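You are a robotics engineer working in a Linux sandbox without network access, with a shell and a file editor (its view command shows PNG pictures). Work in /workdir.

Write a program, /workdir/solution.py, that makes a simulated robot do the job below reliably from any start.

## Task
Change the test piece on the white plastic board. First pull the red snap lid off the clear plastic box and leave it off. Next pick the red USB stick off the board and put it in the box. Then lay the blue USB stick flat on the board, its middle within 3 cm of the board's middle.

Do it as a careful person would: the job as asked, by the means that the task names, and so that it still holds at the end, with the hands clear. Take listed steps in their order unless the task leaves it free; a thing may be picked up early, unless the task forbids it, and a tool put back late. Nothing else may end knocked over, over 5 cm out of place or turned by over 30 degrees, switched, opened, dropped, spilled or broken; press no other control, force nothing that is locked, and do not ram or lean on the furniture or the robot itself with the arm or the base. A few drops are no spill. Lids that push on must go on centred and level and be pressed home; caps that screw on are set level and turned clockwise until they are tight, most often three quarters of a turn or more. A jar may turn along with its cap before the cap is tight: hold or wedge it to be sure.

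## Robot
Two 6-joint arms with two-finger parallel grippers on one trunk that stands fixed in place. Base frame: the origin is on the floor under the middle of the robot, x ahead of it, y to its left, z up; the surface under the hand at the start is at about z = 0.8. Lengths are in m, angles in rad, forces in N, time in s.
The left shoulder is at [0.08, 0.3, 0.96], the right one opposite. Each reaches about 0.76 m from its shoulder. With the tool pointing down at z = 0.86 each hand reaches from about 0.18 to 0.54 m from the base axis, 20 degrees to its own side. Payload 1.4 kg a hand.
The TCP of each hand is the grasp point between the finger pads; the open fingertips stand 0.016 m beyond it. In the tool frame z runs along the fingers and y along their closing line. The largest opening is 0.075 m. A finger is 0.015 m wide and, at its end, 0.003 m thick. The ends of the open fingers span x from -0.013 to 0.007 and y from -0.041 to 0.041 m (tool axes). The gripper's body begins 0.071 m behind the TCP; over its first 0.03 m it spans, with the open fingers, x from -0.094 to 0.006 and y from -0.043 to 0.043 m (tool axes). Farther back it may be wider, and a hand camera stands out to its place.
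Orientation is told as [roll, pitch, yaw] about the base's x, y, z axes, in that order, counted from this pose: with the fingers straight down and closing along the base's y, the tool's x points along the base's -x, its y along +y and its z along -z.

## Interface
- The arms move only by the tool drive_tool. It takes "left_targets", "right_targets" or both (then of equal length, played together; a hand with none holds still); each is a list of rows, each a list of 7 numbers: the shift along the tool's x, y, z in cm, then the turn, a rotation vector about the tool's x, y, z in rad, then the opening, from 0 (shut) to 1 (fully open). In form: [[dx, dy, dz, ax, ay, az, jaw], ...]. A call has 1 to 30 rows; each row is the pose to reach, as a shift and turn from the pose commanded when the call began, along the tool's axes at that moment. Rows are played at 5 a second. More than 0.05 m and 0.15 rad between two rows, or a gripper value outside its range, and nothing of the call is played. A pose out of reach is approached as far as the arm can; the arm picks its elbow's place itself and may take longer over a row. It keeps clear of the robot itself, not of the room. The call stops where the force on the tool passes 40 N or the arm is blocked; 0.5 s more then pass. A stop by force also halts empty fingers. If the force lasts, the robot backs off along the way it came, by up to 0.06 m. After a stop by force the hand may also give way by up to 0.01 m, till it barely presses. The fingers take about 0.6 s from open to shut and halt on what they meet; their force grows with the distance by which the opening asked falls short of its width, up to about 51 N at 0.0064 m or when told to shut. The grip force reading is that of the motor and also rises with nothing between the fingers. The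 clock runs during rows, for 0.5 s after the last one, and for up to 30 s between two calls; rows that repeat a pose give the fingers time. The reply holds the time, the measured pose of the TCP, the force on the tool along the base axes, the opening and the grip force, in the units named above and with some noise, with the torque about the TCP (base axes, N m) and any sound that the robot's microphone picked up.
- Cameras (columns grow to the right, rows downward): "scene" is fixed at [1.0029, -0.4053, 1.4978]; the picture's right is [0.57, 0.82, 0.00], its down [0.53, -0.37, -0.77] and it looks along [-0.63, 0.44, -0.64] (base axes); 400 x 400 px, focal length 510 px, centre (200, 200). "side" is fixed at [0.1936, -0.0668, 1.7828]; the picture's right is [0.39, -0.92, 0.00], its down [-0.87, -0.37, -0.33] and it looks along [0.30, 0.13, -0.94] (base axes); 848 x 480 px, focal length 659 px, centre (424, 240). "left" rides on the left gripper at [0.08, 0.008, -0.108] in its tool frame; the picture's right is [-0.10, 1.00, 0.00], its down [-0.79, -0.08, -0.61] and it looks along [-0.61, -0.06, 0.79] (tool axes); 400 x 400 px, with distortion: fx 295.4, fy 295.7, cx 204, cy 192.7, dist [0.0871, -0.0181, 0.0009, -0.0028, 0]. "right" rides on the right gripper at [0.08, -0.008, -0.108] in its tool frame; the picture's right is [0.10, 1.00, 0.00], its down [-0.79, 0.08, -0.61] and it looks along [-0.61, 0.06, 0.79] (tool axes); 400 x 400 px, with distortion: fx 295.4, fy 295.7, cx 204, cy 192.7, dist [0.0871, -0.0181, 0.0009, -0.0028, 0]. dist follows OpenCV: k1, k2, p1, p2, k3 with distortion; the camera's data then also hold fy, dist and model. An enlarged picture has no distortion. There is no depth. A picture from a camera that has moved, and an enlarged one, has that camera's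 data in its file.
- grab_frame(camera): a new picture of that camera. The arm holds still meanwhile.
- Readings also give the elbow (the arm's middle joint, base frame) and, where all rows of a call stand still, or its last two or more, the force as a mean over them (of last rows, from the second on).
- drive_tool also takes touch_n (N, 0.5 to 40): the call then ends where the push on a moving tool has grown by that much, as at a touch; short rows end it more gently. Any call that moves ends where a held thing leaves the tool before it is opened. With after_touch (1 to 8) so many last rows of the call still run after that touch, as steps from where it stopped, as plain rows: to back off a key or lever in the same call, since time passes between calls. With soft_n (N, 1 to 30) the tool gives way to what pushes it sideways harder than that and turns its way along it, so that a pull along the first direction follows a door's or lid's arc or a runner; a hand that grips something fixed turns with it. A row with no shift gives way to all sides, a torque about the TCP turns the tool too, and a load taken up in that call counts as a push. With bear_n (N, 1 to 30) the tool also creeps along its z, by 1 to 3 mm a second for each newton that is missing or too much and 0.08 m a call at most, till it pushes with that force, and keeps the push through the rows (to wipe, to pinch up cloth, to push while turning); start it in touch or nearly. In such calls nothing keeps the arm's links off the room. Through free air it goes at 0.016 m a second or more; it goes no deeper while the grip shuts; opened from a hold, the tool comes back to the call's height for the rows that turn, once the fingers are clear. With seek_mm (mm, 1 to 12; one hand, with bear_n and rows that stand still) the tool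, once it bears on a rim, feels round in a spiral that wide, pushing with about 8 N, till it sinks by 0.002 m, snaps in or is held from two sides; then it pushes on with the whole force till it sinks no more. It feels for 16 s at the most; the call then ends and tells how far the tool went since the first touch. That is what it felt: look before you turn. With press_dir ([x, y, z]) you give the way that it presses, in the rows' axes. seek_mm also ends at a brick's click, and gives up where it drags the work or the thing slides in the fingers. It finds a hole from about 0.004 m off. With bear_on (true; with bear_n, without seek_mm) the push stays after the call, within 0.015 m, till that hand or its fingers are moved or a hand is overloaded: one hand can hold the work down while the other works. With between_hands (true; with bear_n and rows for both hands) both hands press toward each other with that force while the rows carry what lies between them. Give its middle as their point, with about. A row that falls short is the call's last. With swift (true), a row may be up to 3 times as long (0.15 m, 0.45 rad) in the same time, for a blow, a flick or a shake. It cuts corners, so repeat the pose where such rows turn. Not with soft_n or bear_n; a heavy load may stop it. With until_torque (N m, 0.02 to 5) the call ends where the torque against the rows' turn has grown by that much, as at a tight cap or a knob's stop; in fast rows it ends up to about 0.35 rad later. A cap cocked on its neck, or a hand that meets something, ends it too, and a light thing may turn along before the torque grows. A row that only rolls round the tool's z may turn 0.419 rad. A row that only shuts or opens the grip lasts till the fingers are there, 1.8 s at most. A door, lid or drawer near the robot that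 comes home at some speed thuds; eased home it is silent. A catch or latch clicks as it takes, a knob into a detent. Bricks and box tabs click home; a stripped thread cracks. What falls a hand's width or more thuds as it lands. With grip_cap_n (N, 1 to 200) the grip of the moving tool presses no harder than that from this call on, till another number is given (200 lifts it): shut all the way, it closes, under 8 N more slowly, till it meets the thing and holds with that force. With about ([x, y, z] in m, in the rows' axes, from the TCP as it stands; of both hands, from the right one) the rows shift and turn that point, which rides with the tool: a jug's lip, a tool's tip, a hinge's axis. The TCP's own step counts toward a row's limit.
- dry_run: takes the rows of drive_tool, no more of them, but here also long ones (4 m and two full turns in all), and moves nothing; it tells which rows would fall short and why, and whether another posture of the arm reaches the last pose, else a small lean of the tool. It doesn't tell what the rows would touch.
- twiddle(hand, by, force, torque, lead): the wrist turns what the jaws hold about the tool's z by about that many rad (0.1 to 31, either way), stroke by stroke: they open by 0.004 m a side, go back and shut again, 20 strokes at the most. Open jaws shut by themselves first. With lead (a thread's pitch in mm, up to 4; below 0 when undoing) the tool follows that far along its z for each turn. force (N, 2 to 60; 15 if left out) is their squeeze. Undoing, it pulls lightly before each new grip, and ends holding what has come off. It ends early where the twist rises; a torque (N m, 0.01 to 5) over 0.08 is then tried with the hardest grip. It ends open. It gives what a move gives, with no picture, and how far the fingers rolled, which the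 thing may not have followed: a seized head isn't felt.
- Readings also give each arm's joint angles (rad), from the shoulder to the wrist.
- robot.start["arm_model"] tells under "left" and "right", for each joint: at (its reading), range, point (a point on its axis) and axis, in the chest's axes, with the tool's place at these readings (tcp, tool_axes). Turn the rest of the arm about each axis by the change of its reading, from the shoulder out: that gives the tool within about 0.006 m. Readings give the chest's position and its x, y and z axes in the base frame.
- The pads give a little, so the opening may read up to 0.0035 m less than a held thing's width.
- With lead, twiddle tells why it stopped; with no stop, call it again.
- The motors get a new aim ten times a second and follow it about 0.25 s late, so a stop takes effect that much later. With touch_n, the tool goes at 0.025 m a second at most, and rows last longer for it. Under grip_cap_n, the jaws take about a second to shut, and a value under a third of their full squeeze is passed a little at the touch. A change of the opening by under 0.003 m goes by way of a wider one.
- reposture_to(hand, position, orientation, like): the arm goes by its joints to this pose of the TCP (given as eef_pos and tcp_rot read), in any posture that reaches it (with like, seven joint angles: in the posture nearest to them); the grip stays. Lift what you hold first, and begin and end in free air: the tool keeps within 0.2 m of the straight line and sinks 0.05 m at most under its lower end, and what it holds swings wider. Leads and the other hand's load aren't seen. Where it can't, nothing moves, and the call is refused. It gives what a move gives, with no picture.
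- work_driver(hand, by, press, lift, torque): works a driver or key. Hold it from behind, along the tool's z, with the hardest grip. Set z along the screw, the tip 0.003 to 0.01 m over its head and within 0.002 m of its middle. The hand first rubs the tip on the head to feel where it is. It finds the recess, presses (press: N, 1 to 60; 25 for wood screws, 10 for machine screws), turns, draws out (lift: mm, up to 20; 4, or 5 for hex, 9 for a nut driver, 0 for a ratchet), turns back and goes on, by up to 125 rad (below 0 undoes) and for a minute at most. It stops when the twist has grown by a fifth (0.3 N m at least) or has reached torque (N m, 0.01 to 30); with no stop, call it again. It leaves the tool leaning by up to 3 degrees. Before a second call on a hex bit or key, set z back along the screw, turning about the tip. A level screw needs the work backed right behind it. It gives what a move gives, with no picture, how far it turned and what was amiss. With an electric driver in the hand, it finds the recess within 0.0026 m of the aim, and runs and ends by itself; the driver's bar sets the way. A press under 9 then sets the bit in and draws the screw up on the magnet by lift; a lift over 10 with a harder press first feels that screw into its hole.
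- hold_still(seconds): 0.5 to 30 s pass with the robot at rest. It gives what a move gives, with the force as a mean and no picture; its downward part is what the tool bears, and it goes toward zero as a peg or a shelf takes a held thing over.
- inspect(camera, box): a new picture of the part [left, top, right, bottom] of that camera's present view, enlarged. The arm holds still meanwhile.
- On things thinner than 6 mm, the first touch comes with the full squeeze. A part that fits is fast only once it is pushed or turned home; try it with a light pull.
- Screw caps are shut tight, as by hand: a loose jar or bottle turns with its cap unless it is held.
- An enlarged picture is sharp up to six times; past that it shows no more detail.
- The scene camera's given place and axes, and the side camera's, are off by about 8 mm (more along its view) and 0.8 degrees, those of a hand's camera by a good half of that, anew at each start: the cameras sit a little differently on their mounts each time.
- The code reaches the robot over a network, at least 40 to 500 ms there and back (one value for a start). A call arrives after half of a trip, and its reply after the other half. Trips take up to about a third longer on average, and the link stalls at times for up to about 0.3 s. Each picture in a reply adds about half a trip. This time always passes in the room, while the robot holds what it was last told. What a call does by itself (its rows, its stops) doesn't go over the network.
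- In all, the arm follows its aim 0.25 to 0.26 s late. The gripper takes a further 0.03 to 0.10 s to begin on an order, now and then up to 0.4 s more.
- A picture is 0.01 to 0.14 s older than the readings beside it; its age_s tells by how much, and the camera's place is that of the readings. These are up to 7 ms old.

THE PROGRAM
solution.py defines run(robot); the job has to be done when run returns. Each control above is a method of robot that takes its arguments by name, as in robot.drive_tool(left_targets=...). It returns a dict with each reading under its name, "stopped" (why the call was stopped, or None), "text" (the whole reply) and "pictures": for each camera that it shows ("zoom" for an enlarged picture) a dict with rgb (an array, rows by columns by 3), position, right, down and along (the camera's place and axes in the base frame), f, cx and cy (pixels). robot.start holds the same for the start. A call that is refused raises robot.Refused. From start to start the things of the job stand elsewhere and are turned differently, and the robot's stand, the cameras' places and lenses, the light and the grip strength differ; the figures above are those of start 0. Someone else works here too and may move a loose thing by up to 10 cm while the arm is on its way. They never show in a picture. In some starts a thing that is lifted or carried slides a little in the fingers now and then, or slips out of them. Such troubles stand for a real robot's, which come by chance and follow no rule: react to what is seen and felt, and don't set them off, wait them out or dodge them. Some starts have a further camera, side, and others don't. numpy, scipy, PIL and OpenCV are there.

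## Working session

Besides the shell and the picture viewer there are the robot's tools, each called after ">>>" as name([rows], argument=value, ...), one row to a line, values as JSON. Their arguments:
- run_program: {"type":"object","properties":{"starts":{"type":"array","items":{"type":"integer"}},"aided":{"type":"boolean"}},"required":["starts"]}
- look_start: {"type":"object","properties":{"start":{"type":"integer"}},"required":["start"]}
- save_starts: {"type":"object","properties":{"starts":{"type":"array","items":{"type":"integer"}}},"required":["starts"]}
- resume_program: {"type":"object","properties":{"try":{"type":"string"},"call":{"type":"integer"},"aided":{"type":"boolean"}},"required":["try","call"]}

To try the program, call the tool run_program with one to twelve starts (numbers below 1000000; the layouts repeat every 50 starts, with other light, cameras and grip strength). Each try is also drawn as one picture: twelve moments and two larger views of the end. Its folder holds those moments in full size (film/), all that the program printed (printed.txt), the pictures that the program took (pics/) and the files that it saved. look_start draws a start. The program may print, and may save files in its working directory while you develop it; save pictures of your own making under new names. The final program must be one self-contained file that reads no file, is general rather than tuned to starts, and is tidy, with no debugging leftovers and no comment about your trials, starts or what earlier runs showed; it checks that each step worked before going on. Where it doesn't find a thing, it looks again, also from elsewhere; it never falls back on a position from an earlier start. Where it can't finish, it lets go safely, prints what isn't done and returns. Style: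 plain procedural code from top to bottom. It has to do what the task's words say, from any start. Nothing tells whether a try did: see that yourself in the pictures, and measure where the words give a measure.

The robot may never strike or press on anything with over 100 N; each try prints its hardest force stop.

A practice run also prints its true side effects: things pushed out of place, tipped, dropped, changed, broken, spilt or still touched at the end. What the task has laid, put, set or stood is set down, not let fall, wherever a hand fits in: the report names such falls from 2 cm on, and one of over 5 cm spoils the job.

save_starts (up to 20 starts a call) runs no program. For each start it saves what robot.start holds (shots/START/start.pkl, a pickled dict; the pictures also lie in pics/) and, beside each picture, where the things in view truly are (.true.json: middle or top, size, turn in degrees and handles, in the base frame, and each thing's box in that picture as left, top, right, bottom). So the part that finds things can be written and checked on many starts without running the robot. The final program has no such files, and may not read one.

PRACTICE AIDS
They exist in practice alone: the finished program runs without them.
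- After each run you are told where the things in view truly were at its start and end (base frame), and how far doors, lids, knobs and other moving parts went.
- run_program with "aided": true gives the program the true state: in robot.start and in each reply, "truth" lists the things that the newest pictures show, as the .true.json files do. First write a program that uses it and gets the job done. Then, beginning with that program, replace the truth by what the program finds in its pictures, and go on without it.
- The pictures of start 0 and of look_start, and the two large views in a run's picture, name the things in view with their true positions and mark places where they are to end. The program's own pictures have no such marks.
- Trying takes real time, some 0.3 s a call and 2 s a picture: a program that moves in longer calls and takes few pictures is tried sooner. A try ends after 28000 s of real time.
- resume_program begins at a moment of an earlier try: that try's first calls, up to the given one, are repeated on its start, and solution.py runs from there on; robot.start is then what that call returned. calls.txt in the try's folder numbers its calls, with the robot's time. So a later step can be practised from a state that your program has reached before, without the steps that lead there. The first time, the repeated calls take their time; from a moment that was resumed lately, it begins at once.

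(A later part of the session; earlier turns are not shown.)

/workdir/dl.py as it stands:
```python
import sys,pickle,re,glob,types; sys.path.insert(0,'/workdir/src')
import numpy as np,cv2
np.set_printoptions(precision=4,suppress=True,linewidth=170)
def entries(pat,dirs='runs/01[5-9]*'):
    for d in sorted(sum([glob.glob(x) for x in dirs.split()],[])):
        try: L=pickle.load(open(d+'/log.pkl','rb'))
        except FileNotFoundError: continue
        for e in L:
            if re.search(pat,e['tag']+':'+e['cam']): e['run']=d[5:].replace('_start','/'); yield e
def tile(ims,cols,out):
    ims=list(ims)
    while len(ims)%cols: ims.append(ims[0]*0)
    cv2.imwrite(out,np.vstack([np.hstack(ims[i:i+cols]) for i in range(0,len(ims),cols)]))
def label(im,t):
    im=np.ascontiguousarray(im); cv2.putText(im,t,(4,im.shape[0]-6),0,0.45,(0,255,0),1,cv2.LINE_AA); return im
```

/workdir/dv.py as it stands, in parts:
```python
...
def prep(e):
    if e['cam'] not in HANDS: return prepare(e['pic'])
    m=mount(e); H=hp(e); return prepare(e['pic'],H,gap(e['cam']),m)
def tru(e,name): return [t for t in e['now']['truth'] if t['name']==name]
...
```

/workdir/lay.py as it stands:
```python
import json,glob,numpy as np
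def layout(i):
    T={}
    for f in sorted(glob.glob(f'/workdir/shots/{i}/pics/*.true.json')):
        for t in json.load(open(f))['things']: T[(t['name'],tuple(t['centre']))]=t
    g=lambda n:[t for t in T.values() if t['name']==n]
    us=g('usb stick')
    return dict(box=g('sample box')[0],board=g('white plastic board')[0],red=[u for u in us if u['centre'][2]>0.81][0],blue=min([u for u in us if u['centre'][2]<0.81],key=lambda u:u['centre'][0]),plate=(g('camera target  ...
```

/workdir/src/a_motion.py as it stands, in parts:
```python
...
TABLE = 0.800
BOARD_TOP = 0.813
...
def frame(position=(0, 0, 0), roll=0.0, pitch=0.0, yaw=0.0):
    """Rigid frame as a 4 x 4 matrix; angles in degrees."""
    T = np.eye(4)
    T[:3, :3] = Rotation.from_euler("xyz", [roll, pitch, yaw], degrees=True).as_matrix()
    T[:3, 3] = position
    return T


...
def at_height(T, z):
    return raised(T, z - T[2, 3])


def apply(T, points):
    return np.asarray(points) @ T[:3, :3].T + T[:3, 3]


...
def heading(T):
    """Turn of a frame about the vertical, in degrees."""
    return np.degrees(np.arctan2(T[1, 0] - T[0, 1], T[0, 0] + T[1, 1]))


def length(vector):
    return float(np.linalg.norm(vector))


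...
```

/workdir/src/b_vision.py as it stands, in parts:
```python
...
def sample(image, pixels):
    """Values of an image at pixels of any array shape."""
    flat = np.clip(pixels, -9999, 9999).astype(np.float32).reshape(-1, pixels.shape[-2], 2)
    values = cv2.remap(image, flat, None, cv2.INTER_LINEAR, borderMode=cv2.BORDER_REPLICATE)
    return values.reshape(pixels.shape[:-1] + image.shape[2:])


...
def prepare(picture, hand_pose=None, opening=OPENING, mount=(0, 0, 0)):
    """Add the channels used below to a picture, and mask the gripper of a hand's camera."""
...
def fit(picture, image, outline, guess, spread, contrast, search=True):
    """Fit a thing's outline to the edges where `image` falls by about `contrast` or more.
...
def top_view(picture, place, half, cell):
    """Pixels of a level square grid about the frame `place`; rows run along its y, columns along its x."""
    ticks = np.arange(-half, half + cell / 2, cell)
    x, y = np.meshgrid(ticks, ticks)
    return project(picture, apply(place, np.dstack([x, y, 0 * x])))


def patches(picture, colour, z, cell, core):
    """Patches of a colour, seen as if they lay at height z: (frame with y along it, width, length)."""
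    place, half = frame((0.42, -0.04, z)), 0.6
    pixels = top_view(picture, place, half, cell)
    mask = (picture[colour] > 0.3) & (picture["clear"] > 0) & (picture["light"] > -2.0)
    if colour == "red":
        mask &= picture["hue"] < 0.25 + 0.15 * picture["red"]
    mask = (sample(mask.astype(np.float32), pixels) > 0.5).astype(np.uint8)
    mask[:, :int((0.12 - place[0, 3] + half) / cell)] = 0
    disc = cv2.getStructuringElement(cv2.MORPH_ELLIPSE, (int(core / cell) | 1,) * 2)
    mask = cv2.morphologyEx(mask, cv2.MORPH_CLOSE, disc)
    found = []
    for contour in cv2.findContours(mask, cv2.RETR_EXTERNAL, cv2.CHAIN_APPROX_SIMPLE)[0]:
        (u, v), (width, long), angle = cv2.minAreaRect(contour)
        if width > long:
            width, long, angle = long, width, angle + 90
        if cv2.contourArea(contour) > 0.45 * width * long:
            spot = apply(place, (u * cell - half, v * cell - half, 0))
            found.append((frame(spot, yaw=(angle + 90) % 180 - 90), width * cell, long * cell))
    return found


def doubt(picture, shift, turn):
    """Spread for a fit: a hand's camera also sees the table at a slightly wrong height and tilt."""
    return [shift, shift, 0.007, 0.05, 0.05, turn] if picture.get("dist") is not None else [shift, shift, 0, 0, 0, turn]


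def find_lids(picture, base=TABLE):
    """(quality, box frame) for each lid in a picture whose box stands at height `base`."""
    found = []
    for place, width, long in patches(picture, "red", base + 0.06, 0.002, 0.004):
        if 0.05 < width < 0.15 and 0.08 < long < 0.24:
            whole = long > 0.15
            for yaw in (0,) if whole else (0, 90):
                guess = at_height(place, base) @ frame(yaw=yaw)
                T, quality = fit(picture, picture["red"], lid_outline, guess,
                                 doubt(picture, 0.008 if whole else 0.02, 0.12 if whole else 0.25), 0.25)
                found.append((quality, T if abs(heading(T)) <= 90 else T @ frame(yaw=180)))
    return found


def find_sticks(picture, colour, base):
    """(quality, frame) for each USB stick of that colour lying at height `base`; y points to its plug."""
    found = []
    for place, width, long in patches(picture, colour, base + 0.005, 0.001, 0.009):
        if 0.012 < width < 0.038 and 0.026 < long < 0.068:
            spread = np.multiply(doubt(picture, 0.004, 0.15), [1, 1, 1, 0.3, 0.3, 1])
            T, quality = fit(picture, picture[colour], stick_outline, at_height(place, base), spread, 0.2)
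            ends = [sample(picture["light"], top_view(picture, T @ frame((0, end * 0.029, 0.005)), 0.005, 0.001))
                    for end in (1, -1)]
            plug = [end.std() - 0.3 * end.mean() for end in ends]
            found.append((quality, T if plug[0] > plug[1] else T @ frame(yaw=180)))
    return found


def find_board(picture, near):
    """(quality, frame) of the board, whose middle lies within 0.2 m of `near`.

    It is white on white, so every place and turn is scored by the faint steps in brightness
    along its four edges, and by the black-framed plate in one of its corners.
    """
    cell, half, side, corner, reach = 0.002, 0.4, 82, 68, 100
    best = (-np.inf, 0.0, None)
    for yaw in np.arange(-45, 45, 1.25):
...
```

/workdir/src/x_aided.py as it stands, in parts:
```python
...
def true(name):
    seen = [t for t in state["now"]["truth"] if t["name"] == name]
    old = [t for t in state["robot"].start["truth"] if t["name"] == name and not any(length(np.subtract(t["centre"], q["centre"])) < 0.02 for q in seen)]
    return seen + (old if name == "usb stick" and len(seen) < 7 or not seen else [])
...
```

View /workdir/v/a.png

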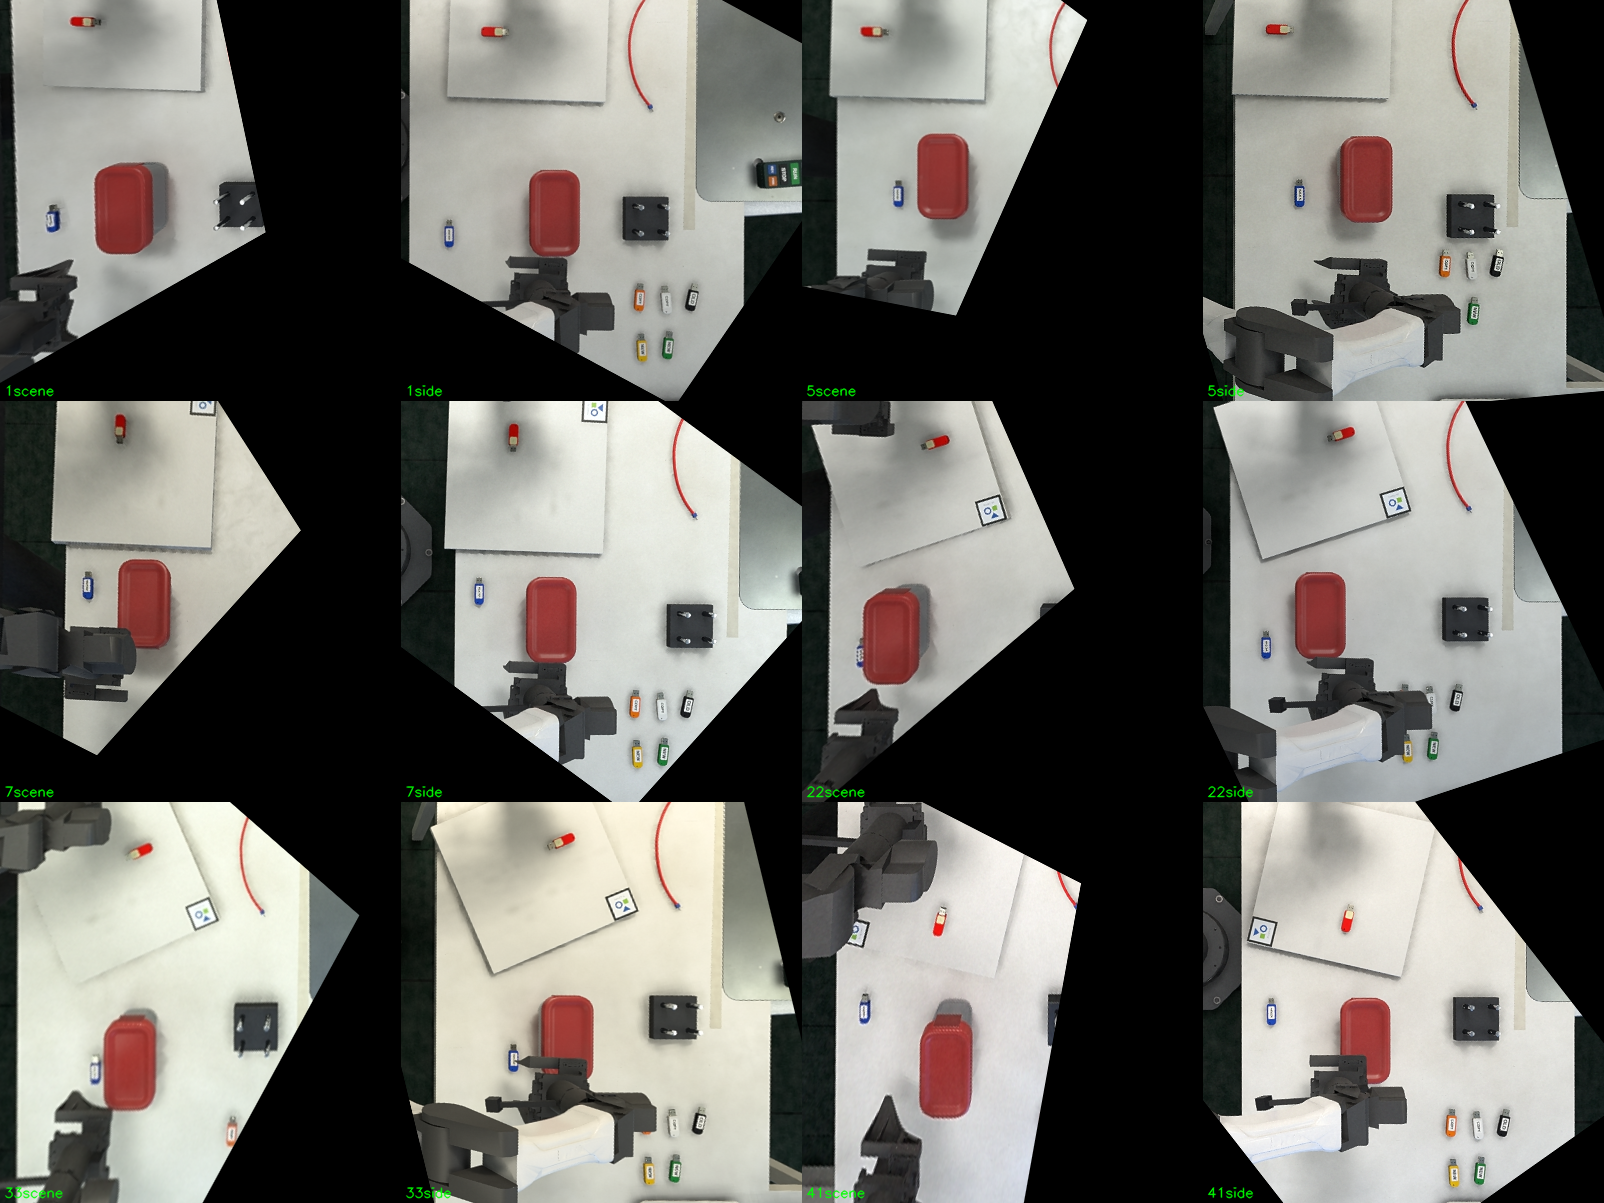

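```bash
cd /workdir && python - <<'E'
s=open('src/b_vision.py').read()
a=s.index('def patches('); b=s.index('def doubt(')
s=s[:a]+'''def patches(picture, colour, z, cell, core, least):
    """Patches of a colour, seen as if they lay at height z: (frame with y along it, width, length)."""
    place, half = frame((0.42, -0.04, z)), 0.6
    mask = (picture[colour] > least) & (picture["clear"] > 0) & (picture["light"] > -2.0)
    if colour == "red":
        mask &= picture["hue"] < 0.25 + 0.15 * picture["red"]
    mask = (sample(mask.astype(np.float32), top_view(picture, place, half, cell)) > 0.5).astype(np.uint8)
    mask[:, :int((0.12 - place[0, 3] + half) / cell)] = 0
    disc = cv2.getStructuringElement(cv2.MORPH_ELLIPSE, (int(core / cell) | 1,) * 2)
    count, labels, boxes, _ = cv2.connectedComponentsWithStats(cv2.dilate(mask, disc))
    found = []
    for label, (left, top, across, down, _) in enumerate(boxes[1:], 1):
        part = np.s_[top:top + down, left:left + across]
        points = cv2.findNonZero(mask[part] * (labels[part] == label))
        (u, v), (width, long), angle = cv2.minAreaRect(points)
        if width > long:
            width, long, angle = long, width, angle + 90
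        if len(points) > 0.2 * width * long:
            spot = apply(place, ((left + u) * cell - half, (top + v) * cell - half, 0))
            found.append((frame(spot, yaw=(angle + 90) % 180 - 90), width * cell, long * cell))
    return found


'''+s[b:]
s=s.replace('patches(picture, "red", base + 0.06, 0.002, 0.004)','patches(picture, "red", base + 0.06, 0.002, 0.004, 0.3)')
a=s.index('def find_sticks('); b=s.index('def find_board(')
s=s[:a]+'''def find_sticks(picture, colour, base):
    """(quality, frame) for each USB stick of that colour lying at height `base`.

    The frame's y points to the plug, which is the end that the label lies nearer to.
    """
    found = []
    for place, width, long in patches(picture, colour, base + 0.005, 0.001, 0.012, 0.3 if colour == "red" else 0.14):
        if 0.012 < width < 0.042 and 0.022 < long < 0.068:
            spread = np.multiply(doubt(picture, 0.004, 0.2), [1, 1.5, 1, 0.3, 0.3, 1])
            T, quality = fit(picture, picture[colour], stick_outline, at_height(place, base), spread, 0.12)
            ends = [sample(picture[colour], top_view(picture, T @ frame((0, end * 0.015, 0.008)), 0.005, 0.001)).mean()
                    for end in (1, -1)]
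            if max(ends) > 0.25:
                found.append((quality, T if ends[0] < ends[1] else T @ frame(yaw=180)))
    return found


'''+s[b:]
open('src/b_vision.py','w').write(s)
E
cat > t.py <<'E'
from dv import *
from lay import layout
import time,os,sys
ids=sorted(map(int,os.listdir('shots')))
cam=sys.argv[1]
for c,z in (('red',BOARD_TOP),('blue',TABLE)):
  miss=[];ok=[];false=[];flip=[];yaws=[]
  for i in ids:
    s=pickle.load(open(f'shots/{i}/start.pkl','rb')); L=layout(i)
    pic=prepare(s['pictures'][cam]); F=find_sticks(pic,c,z)
    hit=[f for f in F if length(f[1][:2,3]-L[c]['centre'][:2])<0.045]
    false+=[(i,round(f[0],2),f[1][:2,3].round(2).tolist()) for f in F if length(f[1][:2,3]-L[c]['centre'][:2])>=0.045]
    if not hit: miss.append(i); continue
    q,T=max(hit,key=lambda f:f[0]); ok.append(q)
    d=(heading(T)+90-L[c]['yaw']+90)%180-90; yaws.append(d)
  print(cam,c,'miss',miss,'\n q',np.sort(ok)[:20].round(2),'\n yaw',np.sort(np.abs(yaws))[-12:].round(),'\n false',false)
E
export OMP_NUM_THREADS=1; (python t.py scene > o1.txt & python t.py side > o2.txt; wait); cat o1.txt o2.txt
```

```text
scene red miss [3, 40] 
 q [0.52 0.54 0.57 0.67 0.7  0.7  0.72 0.72 0.74 0.74 0.76 0.78 0.78 0.8  0.8  0.8  0.8  0.8  0.8  0.8 ] 
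 yaw [ 5.  5.  5.  6.  6.  6.  7.  7.  7.  8. 10. 16.] 
 false [(40, 0.96, [0.26, 0.16]), (56, 0.8, [0.59, -0.38]), (56, 0.91, [0.49, -0.23]), (99909, 1.0, [0.67, -0.4]), (123410, 0.87, [0.58, -0.39])]
scene blue miss [9, 10, 13, 16, 17, 22, 32, 40, 49, 59, 901218] 
 q [0.3  0.37 0.46 0.54 0.63 0.63 0.63 0.65 0.65 0.67 0.67 0.72 0.72 0.74 0.74 0.78 0.78 0.78 0.8  0.83] 
 yaw [ 6.  6.  8.  8.  8.  8. 11. 13. 17. 32. 76. 85.] 
 false [(17, 0.91, [0.31, -0.21]), (123410, 0.93, [1.02, -0.17])]
side red miss [] 
 q [0.74 0.74 0.74 0.8  0.8  0.8  0.83 0.83 0.83 0.83 0.85 0.87 0.87 0.87 0.87 0.87 0.87 0.87 0.89 0.89] 
 yaw [3. 3. 3. 3. 3. 3. 4. 4. 4. 4. 4. 5.] 
 false [(15, 1.0, [0.69, -0.44]), (28, 1.0, [0.65, -0.31]), (33, 0.39, [0.48, -0.3]), (35, 1.0, [0.75, -0.27]), (37, 1.0, [0.64, -0.37]), (38, 1.0, [0.73, -0.36]), (49, 0.43, [0.47, -0.32]), (58, 1.0, [0.74, -0.25]), (59, 0.87, [0.63, -0.4]), (59, 0.52, [0.44, -0.33]), (99909, 0.59, [0.45, -0.29])]
side blue miss [18, 37, 2006] 
 q [0.74 0.78 0.8  0.83 0.85 0.85 0.87 0.87 0.89 0.89 0.91 0.91 0.91 0.91 0.91 0.91 0.91 0.91 0.93 0.93] 
 yaw [1. 1. 1. 1. 1. 1. 1. 2. 2. 2. 2. 2.] 
 false [(1, 0.59, [0.95, -0.1]), (4, 0.39, [0.96, -0.08]), (11, 0.52, [1.01, -0.07]), (15, 0.54, [1.0, -0.13]), (17, 0.37, [0.99, -0.02]), (24, 0.39, [0.99, -0.03]), (25, 0.39, [1.01, -0.01]), (28, 0.54, [0.99, -0.03]), (30, 0.54, [1.01, -0.07]), (32, 0.57, [1.02, -0.02]), (34, 0.41, [0.99, -0.09]), (37, 0.52, [0.96, -0.05]), (44, 0.5, [1.0, -0.01]), (47, 0.43, [1.01, -0.12]), (48, 0.39, [0.96, -0.03]), (51, 0.54, [0.94, -0.06]), (52, 0.41, [0.96, -0.08]), (55, 0.41, [1.01, -0.07]), (151, 0.66, [0.96, -0.07]), (253, 0.39, [1.0, -0.05]), (123410, 0.9, [1.02, -0.13]), (678915, 0.39, [1.01, -0.13]), (890117, 0.52, [1.0, -0.03])]
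```

```bash
cd /workdir && cat > t.py <<'E'
from dv import *
from lay import layout
import time,os,sys,json
ids=sorted(map(int,os.listdir('shots')))
R=[];O=[];ims=[]
def peak(pic,c):
    px=top_view(pic,frame(np.add(c,(0,0,0.004))),0.04,0.001)
    r=sample(pic['red'],px); h=sample(pic['hue'],px); m=r>=np.percentile(r,98.5)
    return r[m].mean(),h[m].mean()
for i in ids:
    s=pickle.load(open(f'shots/{i}/start.pkl','rb')); L=layout(i)
    for cam in ('scene','side'):
        pic=prepare(s['pictures'][cam])
        T=json.load(open(f'shots/{i}/pics/000_{cam}.true.json'))['things']
        R.append(peak(pic,L['red']['centre']))
        o=np.add(L['box']['centre'],0)
        for t in T:
            if t['name']=='usb stick' and t['centre'][0]>0.55 and t['centre'][2]<0.81:
                p=peak(pic,t['centre'])
                if p[0]>0.25: O.append(p)
        if (cam,i) in [('scene',k) for k in (9,10,13,16,17,22,32,40,49,59,901218)]+[('side',k) for k in (18,37,2006)]:
            px=top_view(pic,frame(np.add(L['blue']['centre'],(0,0,0.004))),0.09,0.001)
            ims.append(label(sample(pic['rgb'],px)[::-1,:,::-1].copy(),f'{i}{cam}'))
R=np.array(R);O=np.array(O)
R=R[R[:,0]>0.25]
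print(np.percentile(R[:,0],[0,2,10,50,100]),np.percentile(R[:,1]/R[:,0],[0,10,50,90,98,100]))
print(np.percentile(O[:,0],[0,2,10,50,100]),np.percentile(O[:,1]/O[:,0],[0,2,10,50,90,98,100]))
tile(ims,7,'v/a.png')
E
python t.py
```

```text
[0.3541 1.5055 1.8353 2.2061 2.6372] [0.0273 0.0685 0.1052 0.153  0.2124 0.4461]
[0.2515 0.2978 0.3546 0.6255 0.7318] [0.022  0.2125 0.4694 1.5001 2.0561 2.1361 2.2692]
```

View /workdir/v/a.png

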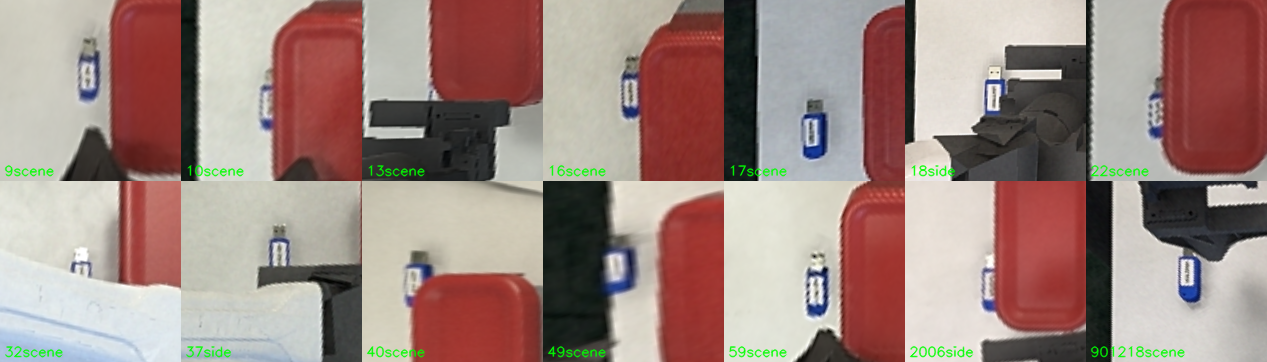

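```bash
cd /workdir && cat > t.py <<'E'
from dv import *
from lay import layout
for i in (9,16,49,59,901218):
    s=pickle.load(open(f'shots/{i}/start.pkl','rb')); L=layout(i)
    pic=prepare(s['pictures']['scene'])
    px=top_view(pic,frame(np.add(L['blue']['centre'],(0,0,0.004))),0.04,0.001)
    b=sample(pic['blue'],px); print(i,L['blue']['centre'],np.percentile(b,[50,80,90,95,99,100]).round(2))
    for P,w,l in patches(pic,'blue',0.805,0.001,0.012,0.14):
        if length(P[:2,3]-L['blue']['centre'][:2])<0.1:
            T,q=fit(pic,pic['blue'],stick_outline,at_height(P,0.8),[.004,.006,0,0,0,.2],0.12)
            print('  ',P[:2,3],round(heading(P)),round(w,3),round(l,3),q,T[:2,3],[sample(pic['blue'], top_view(pic, T @ frame((0, end * 0.015, 0.008)), 0.005, 0.001)).mean() for end in (1, -1)])
E
python t.py
```

```text
9 [0.37, -0.271, 0.804] [0.01 0.04 0.13 0.24 0.45 0.64]
   [ 0.3684 -0.2624] -2 0.022 0.049 0.7608695652173914 [ 0.3795 -0.2628] [np.float32(0.1495236), np.float32(0.1119459)]
16 [0.436, -0.19, 0.804] [-0.01  0.01  0.06  0.18  0.59  0.88]
   [ 0.4308 -0.2132] 56 0.016 0.018 0.9130434782608695 [ 0.4313 -0.1978] [np.float32(0.14431804), np.float32(0.58737594)]
   [ 0.4295 -0.1805] -90 0.011 0.015 0.30434782608695654 [ 0.4177 -0.1854] [np.float32(0.054713726), np.float32(0.0045238077)]
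49 [0.316, -0.222, 0.804] [0.01 0.17 0.34 0.46 0.72 0.81]
   [ 0.2966 -0.223 ] -5 0.042 0.052 0.8043478260869565 [ 0.2966 -0.2213] [np.float32(0.18720903), np.float32(0.5816251)]
59 [0.37, -0.271, 0.804] [-0.01  0.03  0.13  0.27  0.57  0.79]
   [ 0.3725 -0.2945] 0 0.023 0.051 0.7608695652173914 [ 0.385  -0.2951] [np.float32(0.1682264), np.float32(0.13636819)]
901218 [0.333, -0.317, 0.804] [0.01 0.12 0.2  0.61 0.89 1.  ]
   [ 0.3493 -0.3038] -24 0.044 0.085 0.9565217391304348 [ 0.3434 -0.3215] [np.float32(0.14689572), np.float32(0.80095637)]
   [ 0.3158 -0.2782] 82 0.003 0.008 0.45652173913043476 [ 0.3291 -0.2745] [np.float32(0.07684712), np.float32(0.1269045)]
```

```bash
cd /workdir && python - <<'E'
s=open('src/b_vision.py').read()
a=s.index('def find_sticks('); b=s.index('def find_board(')
s=s[:a]+'''def find_sticks(picture, colour, base):
    """(quality, frame) for each USB stick of that colour lying at height `base`.

    The frame's y points to the plug, which is the end that the label lies nearer to.
    """
    found = []
    for least in (0.35, 0.15):
        for place, width, long in patches(picture, colour, base + 0.005, 0.001, 0.014, least):
            if not (0.011 < width < 0.042 and 0.022 < long < 0.068) or place[0, 3] > 0.8:
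                continue
            if any(quality > 0.8 and length(T[:2, 3] - place[:2, 3]) < 0.03 for quality, T in found):
                continue
            size = int(0.016 * picture["f"] / length(place[:3, 3] - picture["position"])) | 1
            filled = cv2.morphologyEx(picture[colour], cv2.MORPH_CLOSE,
                                      cv2.getStructuringElement(cv2.MORPH_ELLIPSE, (size, size)))
            spread = np.multiply(doubt(picture, 0.004, 0.2), [1, 1.5, 1, 0.3, 0.3, 1])
            T, quality = fit(picture, filled, stick_outline, at_height(place, base), spread, 0.12)
            ends = [top_view(picture, T @ frame((0, end * 0.016, 0.008)), 0.004, 0.001) for end in (1, -1)]
            depth = [sample(picture[colour], end).mean() for end in ends]
            orange = sample(picture["hue"], ends[np.argmax(depth)]).mean() > 0.4 * max(depth)
            if max(depth) > (0.6 if colour == "red" else 0.22) and not orange:
                found.append((quality, T if depth[0] < depth[1] else T @ frame(yaw=180)))
    return found


'''+s[b:]
open('src/b_vision.py','w').write(s)
E
cat > t.py <<'E'
from dv import *
from lay import layout
import time,os,sys
ids=sorted(map(int,os.listdir('shots')))
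cam=sys.argv[1]
for c,z in (('red',BOARD_TOP),('blue',TABLE)):
  miss=[];ok=[];false=[];flip=[];yaws=[]
  for i in ids:
    s=pickle.load(open(f'shots/{i}/start.pkl','rb')); L=layout(i)
    pic=prepare(s['pictures'][cam]); F=find_sticks(pic,c,z)
    hit=[f for f in F if length(f[1][:2,3]-L[c]['centre'][:2])<0.06]
    false+=[(i,round(f[0],2),f[1][:2,3].round(2).tolist()) for f in F if length(f[1][:2,3]-L[c]['centre'][:2])>=0.06]
    if not hit: miss.append(i); continue
    q,T=max(hit,key=lambda f:f[0]); ok.append(q)
    d=(heading(T)+90-L[c]['yaw']+180)%360-180
    if c=='blue' and abs(d)>90 and 0: flip.append(i)
    yaws.append((d+90)%180-90)
    plug=T[:2,1]@(np.subtract(L['board']['centre'],L['red']['centre'])[:2] if c=='red' else (0,1))
    if plug<0: flip.append(i)
  print(cam,c,'miss',miss,'\n q',np.sort(ok)[:20].round(2),'\n yaw',np.sort(np.abs(yaws))[-12:].round(),'\n false',false,'\n flip',flip)
E
export OMP_NUM_THREADS=1; (python t.py scene > o1.txt & python t.py side > o2.txt; wait); cat o1.txt o2.txt
cat > t2.py <<'E'
from dv import *
for e in entries('^(red|redR|blue|blueR)_(hi|mid|lo)|(put_after)|overview','runs/016*'):
    pic=prep(e)
    out=[]
    for c in ('red','blue'):
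        if e['tag'][:3] in('red','blu') and c[:3]!=e['tag'][:3]: continue
        tr=[t for t in tru(e,'usb stick') if t['centre'][0]<0.62]
        for z in (BOARD_TOP if c=='red' else TABLE,):
            for q,T in find_sticks(pic,c,z):
                t=min(tr,key=lambda t:length(T[:2,3]-t['centre'][:2])) if tr else None
                out.append((c,round(q,2),*( [((apply(T,(0,0.006,0.0045))-t['centre'])*1000).round().tolist(),round((heading(T)+90-t['yaw']+90)%180-90)] if t else [T[:3,3].round(2).tolist()])))
    print(e['run'],e['tag'],e['cam'][0],out)
E
python t2.py
```

```text
scene red miss [3] 
 q [0.54 0.57 0.59 0.67 0.7  0.7  0.72 0.72 0.72 0.72 0.72 0.74 0.74 0.76 0.76 0.76 0.76 0.78 0.78 0.78] 
 yaw [5. 5. 5. 5. 5. 5. 5. 6. 7. 7. 8. 8.] 
 false [] 
 flip []
scene blue miss [3, 9, 10, 13, 16, 22, 32, 59, 253] 
 q [0.26 0.3  0.46 0.54 0.61 0.61 0.63 0.67 0.7  0.72 0.72 0.72 0.72 0.74 0.76 0.76 0.8  0.8  0.8  0.8 ] 
 yaw [ 5.  6.  7.  9. 10. 10. 11. 11. 16. 77. 77. 84.] 
 false [(3, 0.48, [0.18, 0.0]), (24, 0.33, [0.23, -0.09]), (26, 0.11, [0.42, 0.26]), (44, 0.35, [0.35, 0.09]), (46, 0.63, [0.15, -0.1]), (56, 0.57, [0.15, -0.43]), (58, 0.2, [0.3, 0.23]), (99909, 0.37, [0.66, -0.01]), (123410, 0.65, [0.6, -0.56]), (999919, 0.43, [0.15, 0.12])] 
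 flip [34]
side red miss [] 
 q [0.67 0.7  0.72 0.74 0.74 0.76 0.78 0.8  0.8  0.83 0.83 0.83 0.83 0.83 0.83 0.83 0.83 0.85 0.85 0.85] 
 yaw [3. 3. 3. 3. 3. 3. 4. 4. 4. 4. 5. 6.] 
 false [(99909, 0.59, [0.45, -0.29])] 
 flip []
side blue miss [18, 37, 2006] 
 q [0.74 0.78 0.8  0.83 0.83 0.85 0.87 0.87 0.89 0.89 0.91 0.91 0.91 0.91 0.91 0.91 0.91 0.91 0.91 0.93] 
 yaw [1. 1. 1. 1. 1. 1. 1. 1. 1. 1. 2. 2.] 
 false [(15, 0.39, [0.36, -0.05]), (39, 0.33, [0.35, 0.14]), (57, 0.59, [0.6, 0.35]), (901218, 0.26, [0.36, -0.14]), (901218, 0.24, [0.37, -0.14])] 
 flip []
016/12 overview0 l [('red', 0.65, [6.0, -3.0, -10.0], -1), ('red', 0.65, [6.0, -3.0, -10.0], -1)]
016/12 overview0 r [('blue', 1.0, [6.0, 2.0, -15.0], 1)]
016/12 redR_hi l [('red', 0.81, [1.0, -10.0, -11.0], -1)]
016/12 redR_mid l [('red', 0.72, [0.0, -10.0, -13.0], 0), ('red', 0.74, [0.0, -10.0, -13.0], 0)]
016/12 redR_lo l [('red', 0.74, [0.0, -10.0, -12.0], 0), ('red', 0.74, [0.0, -10.0, -11.0], 0)]
016/12 redRput_after l [('red', 0.84, [10.0, -2.0, -10.0], -2)]
016/12 red_hi r [('red', 0.81, [8.0, 4.0, -9.0], 0), ('red', 0.45, [365.0, 47.0, -2.0], -61), ('red', 0.45, [366.0, 46.0, -2.0], -63)]
016/12 red_mid r [('red', 0.78, [12.0, 4.0, -8.0], 0), ('red', 0.52, [297.0, 42.0, -2.0], -32), ('red', 0.78, [13.0, 4.0, -9.0], 0)]
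016/12 red_lo r [('red', 0.8, [15.0, 3.0, -8.0], 1)]
016/12 redput_after r [('red', 0.78, [-6.0, 9.0, -2.0], -3), ('red', 0.8, [-6.0, 10.0, -2.0], -4)]
016/12 blue_hi r [('blue', 1.0, [-1.0, 7.0, -7.0], 1)]
016/12 blue_mid r [('blue', 0.91, [-1.0, 8.0, -6.0], 1)]
016/12 blue_lo r [('blue', 0.93, [-0.0, 8.0, -5.0], 1)]
016/12 blueput_after r [('blue', 1.0, [8.0, 8.0, -2.0], 1)]
016/12 overview l [('red', 0.74, [2.0, -5.0, -8.0], -6), ('red', 0.76, [2.0, -4.0, -8.0], -6), ('blue', 1.0, [10.0, -6.0, -17.0], -1)]
016/12 overview l []
016/12 overview r [('red', 0.89, [1.0, 9.0, -4.0], 3), ('red', 0.76, [-41.0, -408.0, 6.0], -19)]
016/26 overview0 l [('red', 0.87, [25.0, -17.0, -1.0], 3)]
016/26 overview0 r [('blue', 1.0, [12.0, 8.0, -14.0], -3)]
016/3 overview0 l [('red', 0.91, [3.0, -5.0, -15.0], 0)]
016/3 overview0 r [('blue', 1.0, [22.0, 13.0, -15.0], -2)]
016/3 redR_hi l [('red', 0.83, [1.0, -13.0, -11.0], -1)]
016/3 redR_mid l [('red', 0.72, [2.0, -11.0, -11.0], -1), ('red', 0.74, [2.0, -11.0, -11.0], -1)]
016/3 redR_lo l [('red', 0.76, [2.0, -10.0, -9.0], -1), ('red', 0.74, [2.0, -10.0, -9.0], -1)]
016/3 redRput_after l [('red', 0.82, [3.0, -1.0, -8.0], -1)]
016/3 red_hi r [('red', 0.84, [7.0, 29.0, -2.0], -2)]
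016/3 red_mid r [('red', 0.76, [7.0, 27.0, -4.0], -1), ('red', 0.76, [7.0, 27.0, -4.0], -1)]
016/3 red_lo r [('red', 0.78, [1.0, 22.0, 1.0], -1), ('red', 0.78, [1.0, 22.0, 1.0], -1)]
016/3 redput_after r [('red', 0.96, [11.0, 18.0, -0.0], -6)]
016/3 blue_hi r [('blue', 1.0, [7.0, 14.0, -7.0], -1)]
016/3 blue_mid r [('blue', 0.87, [3.0, 10.0, -3.0], -2)]
016/3 blue_lo r [('blue', 0.87, [1.0, 8.0, -2.0], -2)]
016/3 blueput_after r [('blue', 0.97, [3.0, 35.0, 12.0], -1)]
016/3 overview l [('red', 0.87, [-8.0, 2.0, 10.0], -2), ('blue', 1.0, [4.0, -9.0, -14.0], -2), ('blue', 0.26, [95.0, 163.0, -21.0], 20)]
016/3 overview l []
016/3 overview r []
016/35 overview0 l [('red', 0.83, [14.0, -1.0, -4.0], -2), ('blue', 0.89, [3.0, -6.0, -7.0], 1)]
016/35 overview0 r [('blue', 0.93, [8.0, -9.0, -12.0], 0)]
016/35 redR_hi l [('red', 0.87, [13.0, 3.0, -10.0], -2)]
016/35 redR_mid l [('red', 0.83, [11.0, 1.0, -11.0], -2)]
016/35 redR_lo l [('red', 0.85, [11.0, 1.0, -9.0], -2)]
016/35 redRput_after l [('red', 0.8, [15.0, -5.0, -13.0], -1)]
016/35 red_hi r [('red', 0.71, [12.0, -4.0, -2.0], 0), ('red', 0.83, [13.0, -4.0, -3.0], 0)]
016/35 red_mid r [('red', 0.72, [13.0, -2.0, -8.0], 0), ('red', 0.76, [13.0, -2.0, -8.0], 0)]
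016/35 red_lo r [('red', 0.74, [11.0, -0.0, -6.0], 0), ('red', 0.78, [11.0, -0.0, -6.0], 0)]
016/35 redput_after r []
016/35 blue_hi l [('blue', 0.91, [5.0, -18.0, -7.0], -2)]
016/35 blue_mid l [('blue', 0.89, [3.0, -17.0, -5.0], -2)]
016/35 blue_lo l [('blue', 0.85, [2.0, -15.0, -2.0], -1)]
016/35 blueput_after l [('blue', 0.91, [12.0, -8.0, -13.0], -2)]
016/35 overview l [('red', 0.96, [-8.0, 1.0, 5.0], -1), ('blue', 1.0, [26.0, -1.0, -14.0], -2)]
016/35 overview l []
016/35 overview r [('red', 0.57, [-19.0, -28.0, 2.0], 89), ('red', 0.57, [-19.0, -28.0, 2.0], 89)]
016/6 overview0 l [('red', 0.91, [14.0, -15.0, -5.0], -4)]
016/6 overview0 r [('blue', 1.0, [0.0, 21.0, -14.0], -7)]
016/8 overview0 l [('red', 0.98, [7.0, -19.0, -7.0], -2)]
016/8 overview0 r []
016/8 red_hi l [('red', 0.75, [-1.0, -4.0, -8.0], -1)]
016/8 red_mid l [('red', 0.78, [0.0, 0.0, -9.0], 0), ('red', 0.78, [0.0, 0.0, -9.0], 0)]
016/8 red_lo l [('red', 0.83, [0.0, 3.0, -8.0], 0)]
016/8 redput_after l []
016/8 blue_hi l [('blue', 0.91, [-11.0, -22.0, -4.0], -1)]
016/8 blue_mid l [('blue', 0.87, [-9.0, -19.0, -2.0], -1)]
016/8 blue_lo l [('blue', 0.8, [-7.0, -16.0, -1.0], -1)]
016/8 blueput_after l [('blue', 0.93, [3.0, -17.0, -6.0], 0)]
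016/8 overview l [('red', 0.87, [3.0, -24.0, 11.0], 3), ('blue', 1.0, [10.0, -18.0, -16.0], 2)]
016/8 overview l []
016/8 overview r []
```

```bash
cd /workdir && for d in runs/016_start{12,3,35,8}; do echo $d; grep -E "^touch|over [lr]|down [lr]|shut [lr]|^relay|^red \[|^blue \[" $d/printed.txt | cut -c1-150; done
```

```text
runs/016_start12
over r t=36.6 p=[0.5496, -0.1383, 0.9064] rot=[-8.8  0.  89.7] F=[6.9, 3.1, 1.2] gap=0.0401 stop=None
touch -0.0047000000000000375
down r t=43.7 p=[0.5497, -0.1395, 0.8773] rot=[-8.8  0.2 89.9] F=[-6.2, -3.4, -1.3] gap=0.0401 stop=None
touch -0.008900000000000019 [ 0.3699 -0.4231  0.839 ]
lid down r t=101.0 p=[0.3719, -0.4253, 0.8303] rot=[-3.   1.8 69.9] F=[-0.3, -0.4, 5.1] gap=0.0109 stop=None
touch 0.0023999999999999577 [ 0.532 -0.17   0.885]
box down r t=144.9 p=[0.5342, -0.1715, 0.8623] rot=[-5.   0.5 90. ] F=[2.4, 0.9, 1.5] gap=0.0065 stop=None
red [(-9, 'left'), (-9, 'right')]
relay left right (np.float64(0.38000000000000006), np.float64(0.020000000000000018), 0.813)
redR over l t=170.8 p=[0.4536, 0.1979, 0.8558] rot=[  0.1 -22.1 -89.3] F=[-0.3, -0.4, 2.8] gap=0.0401 stop=None
touch -0.00040000000000006697 [0.454  0.199  0.8295]
redR down l t=178.7 p=[0.4539, 0.1991, 0.8295] rot=[  0.  -22.1 -89. ] F=[-1.8, -1.1, 2.8] gap=0.0398 stop=None
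redR shut l t=180.5 p=[0.4543, 0.1989, 0.8292] rot=[  0.1 -22.2 -89.1] F=[-0.8, -1.0, 3.3] gap=0.0184 stop=None
touch 0.0010000000000000009 [0.38 0.02 0.83]
redRput down l t=203.9 p=[0.3805, 0.0195, 0.8313] rot=[ -0.2 -22.4   0.1] F=[0.0, 0.1, 4.1] gap=0.0184 stop=None
red over r t=232.9 p=[0.3795, 0.0228, 0.8532] rot=[  0.1 -21.9   0. ] F=[3.7, 3.7, 0.8] gap=0.0394 stop=None
touch 0.0021999999999999797 [0.38   0.023  0.8295]
red down r t=240.0 p=[0.3804, 0.0235, 0.8319] rot=[  0.2 -22.   -0.1] F=[0.7, 1.3, 4.3] gap=0.0394 stop=None
red shut r t=242.0 p=[0.381, 0.0244, 0.8319] rot=[  0.4 -22.1  -0.2] F=[0.1, 1.3, 2.0] gap=0.0 stop=None
touch 0.0006999999999999229 [ 0.5752 -0.172   0.82  ]
redput down r t=268.9 p=[0.5769, -0.171, 0.8211] rot=[ -1.4 -34.6  78.8] F=[0.4, 0.5, 1.6] gap=0.0 stop=None
blue [(-9, 'left'), (0.18, 'right')]
blue over r t=292.9 p=[0.4091, -0.2551, 0.842] rot=[  0.  -22.1  90.2] F=[-0.2, -0.3, 2.3] gap=0.0401 stop=None
touch -0.000300000000000078 [ 0.409  -0.256   0.8165]
blue down r t=300.0 p=[0.4099, -0.2556, 0.8164] rot=[  0.1 -22.1  90.1] F=[2.2, -0.8, 3.9] gap=0.0401 stop=None
blue shut r t=301.9 p=[0.41, -0.2551, 0.8165] rot=[  0.  -22.   89.6] F=[2.4, -0.5, 4.2] gap=0.0184 stop=None
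touch 0.009199999999999986 [0.486 0.13  0.83 ]
blueput down r t=322.0 p=[0.487, 0.1307, 0.839] rot=[  0.2 -34.4  29.8] F=[-7.1, -8.1, 1.3] gap=0.0184 stop=None
runs/016_start3
over r t=34.7 p=[0.4252, -0.1393, 0.9064] rot=[-0.1  0.  90.1] F=[0.4, -0.5, 1.5] gap=0.04 stop=None
touch -0.0007000000000000339
down r t=42.6 p=[0.4246, -0.1402, 0.8818] rot=[-0.3 -0.1 90. ] F=[-1.7, -0.7, 3.5] gap=0.0398 stop=None
touch -0.005499999999999949 [ 0.3699 -0.4081  0.839 ]
lid down r t=98.1 p=[0.371, -0.4096, 0.8342] rot=[-1.8  1.3 69.8] F=[0.6, 0.4, 9.4] gap=0.0109 stop=None
touch 0.0014999999999999458 [ 0.428 -0.17   0.885]
box down r t=140.6 p=[0.432, -0.1701, 0.8619] rot=[-5.7  0.7 89.8] F=[2.1, 0.8, 4.8] gap=0.0067 stop=None
red [(-9, 'left'), (-9, 'right')]
relay left right (np.float64(0.34), np.float64(0.040000000000000036), 0.813)
redR over l t=164.3 p=[0.3845, 0.2317, 0.8562] rot=[  0.  -22.1 -79.2] F=[-0.3, 0.3, 1.0] gap=0.04 stop=None
touch -0.0011999999999999789 [0.385  0.232  0.8295]
redR down l t=172.9 p=[0.3857, 0.2317, 0.8286] rot=[ -0.2 -22.  -79. ] F=[3.4, 0.6, 5.6] gap=0.04 stop=None
redR shut l t=174.8 p=[0.3822, 0.2308, 0.8283] rot=[ -0.7 -22.1 -78.6] F=[1.3, 0.1, 6.3] gap=0.0184 stop=None
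touch 0.000200000000000089 [0.34 0.04 0.83]
redRput down l t=194.6 p=[0.3399, 0.0411, 0.8304] rot=[  0.  -22.1   0.1] F=[-3.8, 3.9, 3.2] gap=0.0182 stop=None
red over r t=221.6 p=[0.3417, 0.0406, 0.856] rot=[ -0.1 -22.    1.9] F=[1.5, 2.8, 2.7] gap=0.0397 stop=None
touch 0.01639999999999997 [0.342  0.041  0.8295]
red down r t=228.5 p=[0.3433, 0.0425, 0.8466] rot=[  1.1 -23.    1.8] F=[0.7, 2.8, 6.7] gap=0.0397 stop=None
red shut r t=230.3 p=[0.344, 0.0441, 0.8457] rot=[  1.6 -23.3   1.7] F=[1.0, 2.5, 7.1] gap=0.0 stop=None
touch -0.00010000000000010001 [ 0.4737 -0.171   0.82  ]
redput down r t=253.9 p=[0.4745, -0.1705, 0.8203] rot=[ -0.3 -22.1  89.8] F=[4.3, 0.4, 4.4] gap=0.0 stop=None
blue [(-9, 'left'), (0.18, 'right')]
blue over r t=278.7 p=[0.3573, -0.2414, 0.8406] rot=[  0.1 -22.   90. ] F=[1.9, 0.5, 0.6] gap=0.04 stop=None
touch 0.0038999999999999035 [ 0.358  -0.241   0.8165]
blue down r t=284.7 p=[0.3586, -0.2405, 0.8209] rot=[ -0.1 -22.1  89.9] F=[1.2, -0.6, 5.5] gap=0.0398 stop=None
blue shut r t=286.5 p=[0.3627, -0.2403, 0.8204] rot=[ -1.3 -22.2  90.5] F=[1.8, -0.6, 3.6] gap=0.0184 stop=None
touch 0.01870000000000005 [0.428 0.169 0.83 ]
blueput down r t=305.9 p=[0.4295, 0.1702, 0.8496] rot=[  0.7 -35.8  29.3] F=[-5.8, -9.2, 2.0] gap=0.0184 stop=None
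runs/016_start35
over r t=30.7 p=[0.5071, -0.0473, 0.9069] rot=[-12.1   0.1  90. ] F=[0.0, 0.1, 1.1] gap=0.04 stop=None
touch -0.0017000000000000348
down r t=35.5 p=[0.5069, -0.0484, 0.8805] rot=[-11.6   0.7  89.9] F=[-0.9, -1.2, 0.3] gap=0.04 stop=None
touch -0.007000000000000006 [ 0.3699 -0.2851  0.839 ]
lid down r t=79.1 p=[0.3711, -0.2864, 0.8322] rot=[-1.9  1.1 70.4] F=[1.0, -0.2, 9.5] gap=0.0109 stop=None
touch 0.0033999999999998476 [ 0.521 -0.078  0.885]
box down r t=116.2 p=[0.5206, -0.0787, 0.8632] rot=[-6.9  0.3 89.9] F=[-5.4, -1.9, 0.2] gap=0.0067 stop=None
red [(-9, 'left'), (-9, 'right')]
relay left right (np.float64(0.34), np.float64(2.7755575615628914e-17), 0.8)
redR over l t=138.8 p=[0.4515, 0.2482, 0.853] rot=[  0.  -22.   13.2] F=[-1.0, 0.3, 1.9] gap=0.04 stop=None
touch 0.0012999999999999678 [0.452  0.248  0.8295]
redR down l t=144.3 p=[0.4524, 0.2481, 0.8311] rot=[  0.  -22.2  13.3] F=[0.3, -0.3, 3.4] gap=0.04 stop=None
redR shut l t=145.8 p=[0.4517, 0.2517, 0.8307] rot=[  1.  -22.3  13.1] F=[1.9, 0.1, 4.4] gap=0.0186 stop=None
touch 0.011199999999999988 [0.34  0.    0.817]
redRput down l t=166.8 p=[0.3413, -0.0015, 0.829] rot=[ -1.3 -23.2   0.4] F=[-0.1, -0.3, 6.6] gap=0.0 stop=None
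red over r t=191.1 p=[0.3426, 0.0192, 0.8423] rot=[ -0.1 -22.2 -15.3] F=[-1.4, -2.6, 3.1] gap=0.0397 stop=None
touch 0.0036999999999999256 [0.343  0.019  0.8165]
red down r t=195.9 p=[0.3433, 0.0189, 0.8205] rot=[  0.1 -22.3 -15. ] F=[0.5, 0.3, 4.3] gap=0.0397 stop=None
red shut r t=197.3 p=[0.3415, 0.0145, 0.8202] rot=[ -1.1 -22.5 -14.4] F=[0.8, 2.6, 4.0] gap=0.0184 stop=None
touch 0.005099999999999882 [ 0.5635 -0.0991  0.82  ]
redput down r t=218.3 p=[0.5641, -0.0992, 0.8255] rot=[  0.  -33.9  89.7] F=[3.9, -0.5, 2.5] gap=0.0184 stop=None
blue [(0.3, 'left'), (-9, 'right')]
blue over l t=246.3 p=[0.4673, -0.0498, 0.8454] rot=[  0.3 -22.1 -90.1] F=[-3.5, 2.5, -0.7] gap=0.04 stop=None
touch 0.005599999999999938 [ 0.466  -0.049   0.8165]
blue down l t=251.9 p=[0.4659, -0.0487, 0.8223] rot=[  0.4 -22.2 -90.1] F=[2.7, -2.4, 0.9] gap=0.0398 stop=None
blue shut l t=253.5 p=[0.4663, -0.049, 0.8224] rot=[  0.5 -22.2 -90.1] F=[1.9, -0.9, 0.8] gap=0.0184 stop=None
touch 0.0006000000000000449 [0.513 0.293 0.83 ]
blueput down l t=270.1 p=[0.5138, 0.2934, 0.8311] rot=[  0.1 -22.2 -60.2] F=[0.4, 0.3, 2.4] gap=0.0184 stop=None
runs/016_start8
over r t=33.6 p=[0.5072, -0.038, 0.9059] rot=[-11.7   0.   90.5] F=[-3.6, -3.3, -0.1] gap=0.04 stop=None
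touch -0.006099999999999994
down r t=40.5 p=[0.5073, -0.0382, 0.8761] rot=[-11.6   0.4  90.2] F=[9.2, 6.5, 2.3] gap=0.04 stop=None
touch -0.009699999999999931 [ 0.3699 -0.2761  0.839 ]
lid down r t=90.4 p=[0.3707, -0.2773, 0.8295] rot=[-1.7  0.5 70.1] F=[-0.9, 0.5, 6.4] gap=0.0109 stop=None
touch -0.0027000000000001467 [ 0.49  -0.069  0.885]
box down r t=133.0 p=[0.4922, -0.0695, 0.8572] rot=[-5.2  0.2 90.2] F=[0.6, 1.0, 0.9] gap=0.0067 stop=None
red [(0.03999999999999998, 'left'), (-9, 'right')]
red over l t=157.2 p=[0.4913, 0.19, 0.8557] rot=[ -0.1 -22.   62.1] F=[0.4, -0.4, 0.9] gap=0.04 stop=None
touch -0.0011999999999999789 [0.492  0.191  0.8295]
red down l t=165.7 p=[0.4917, 0.1912, 0.8285] rot=[ -0.1 -22.1  61.9] F=[-3.0, 1.8, 4.0] gap=0.0399 stop=None
red shut l t=167.5 p=[0.4946, 0.1903, 0.828] rot=[ -0.6 -22.2  62.2] F=[-2.5, 0.5, 3.5] gap=0.0184 stop=None
touch 0.009099999999999886 [ 0.5334 -0.0496  0.82  ]
redput down l t=190.6 p=[0.5345, -0.0516, 0.8295] rot=[  0.5 -34.5 -78.2] F=[3.4, -2.1, 1.1] gap=0.0184 stop=None
blue [(0.3, 'left'), (-9, 'right')]
blue over l t=217.2 p=[0.3205, -0.0099, 0.8415] rot=[ -0.3 -22.1 -90. ] F=[-0.7, 0.6, 1.5] gap=0.0404 stop=None
touch 0.0029999999999998916 [ 0.32   -0.008   0.8165]
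blue down l t=224.1 p=[0.3204, -0.0085, 0.8197] rot=[ -0.3 -22.3 -90. ] F=[0.8, -0.4, 5.7] gap=0.0404 stop=None
blue shut l t=225.8 p=[0.3146, -0.0083, 0.8192] rot=[ -1.8 -22.6 -89.4] F=[0.3, -1.2, 6.6] gap=0.0184 stop=None
touch 0.0007000000000000339 [0.498 0.267 0.83 ]
blueput down l t=252.2 p=[0.4997, 0.2667, 0.831] rot=[  2.2 -22.1 -90.8] F=[4.4, 0.5, 5.8] gap=0.0184 stop=None
```

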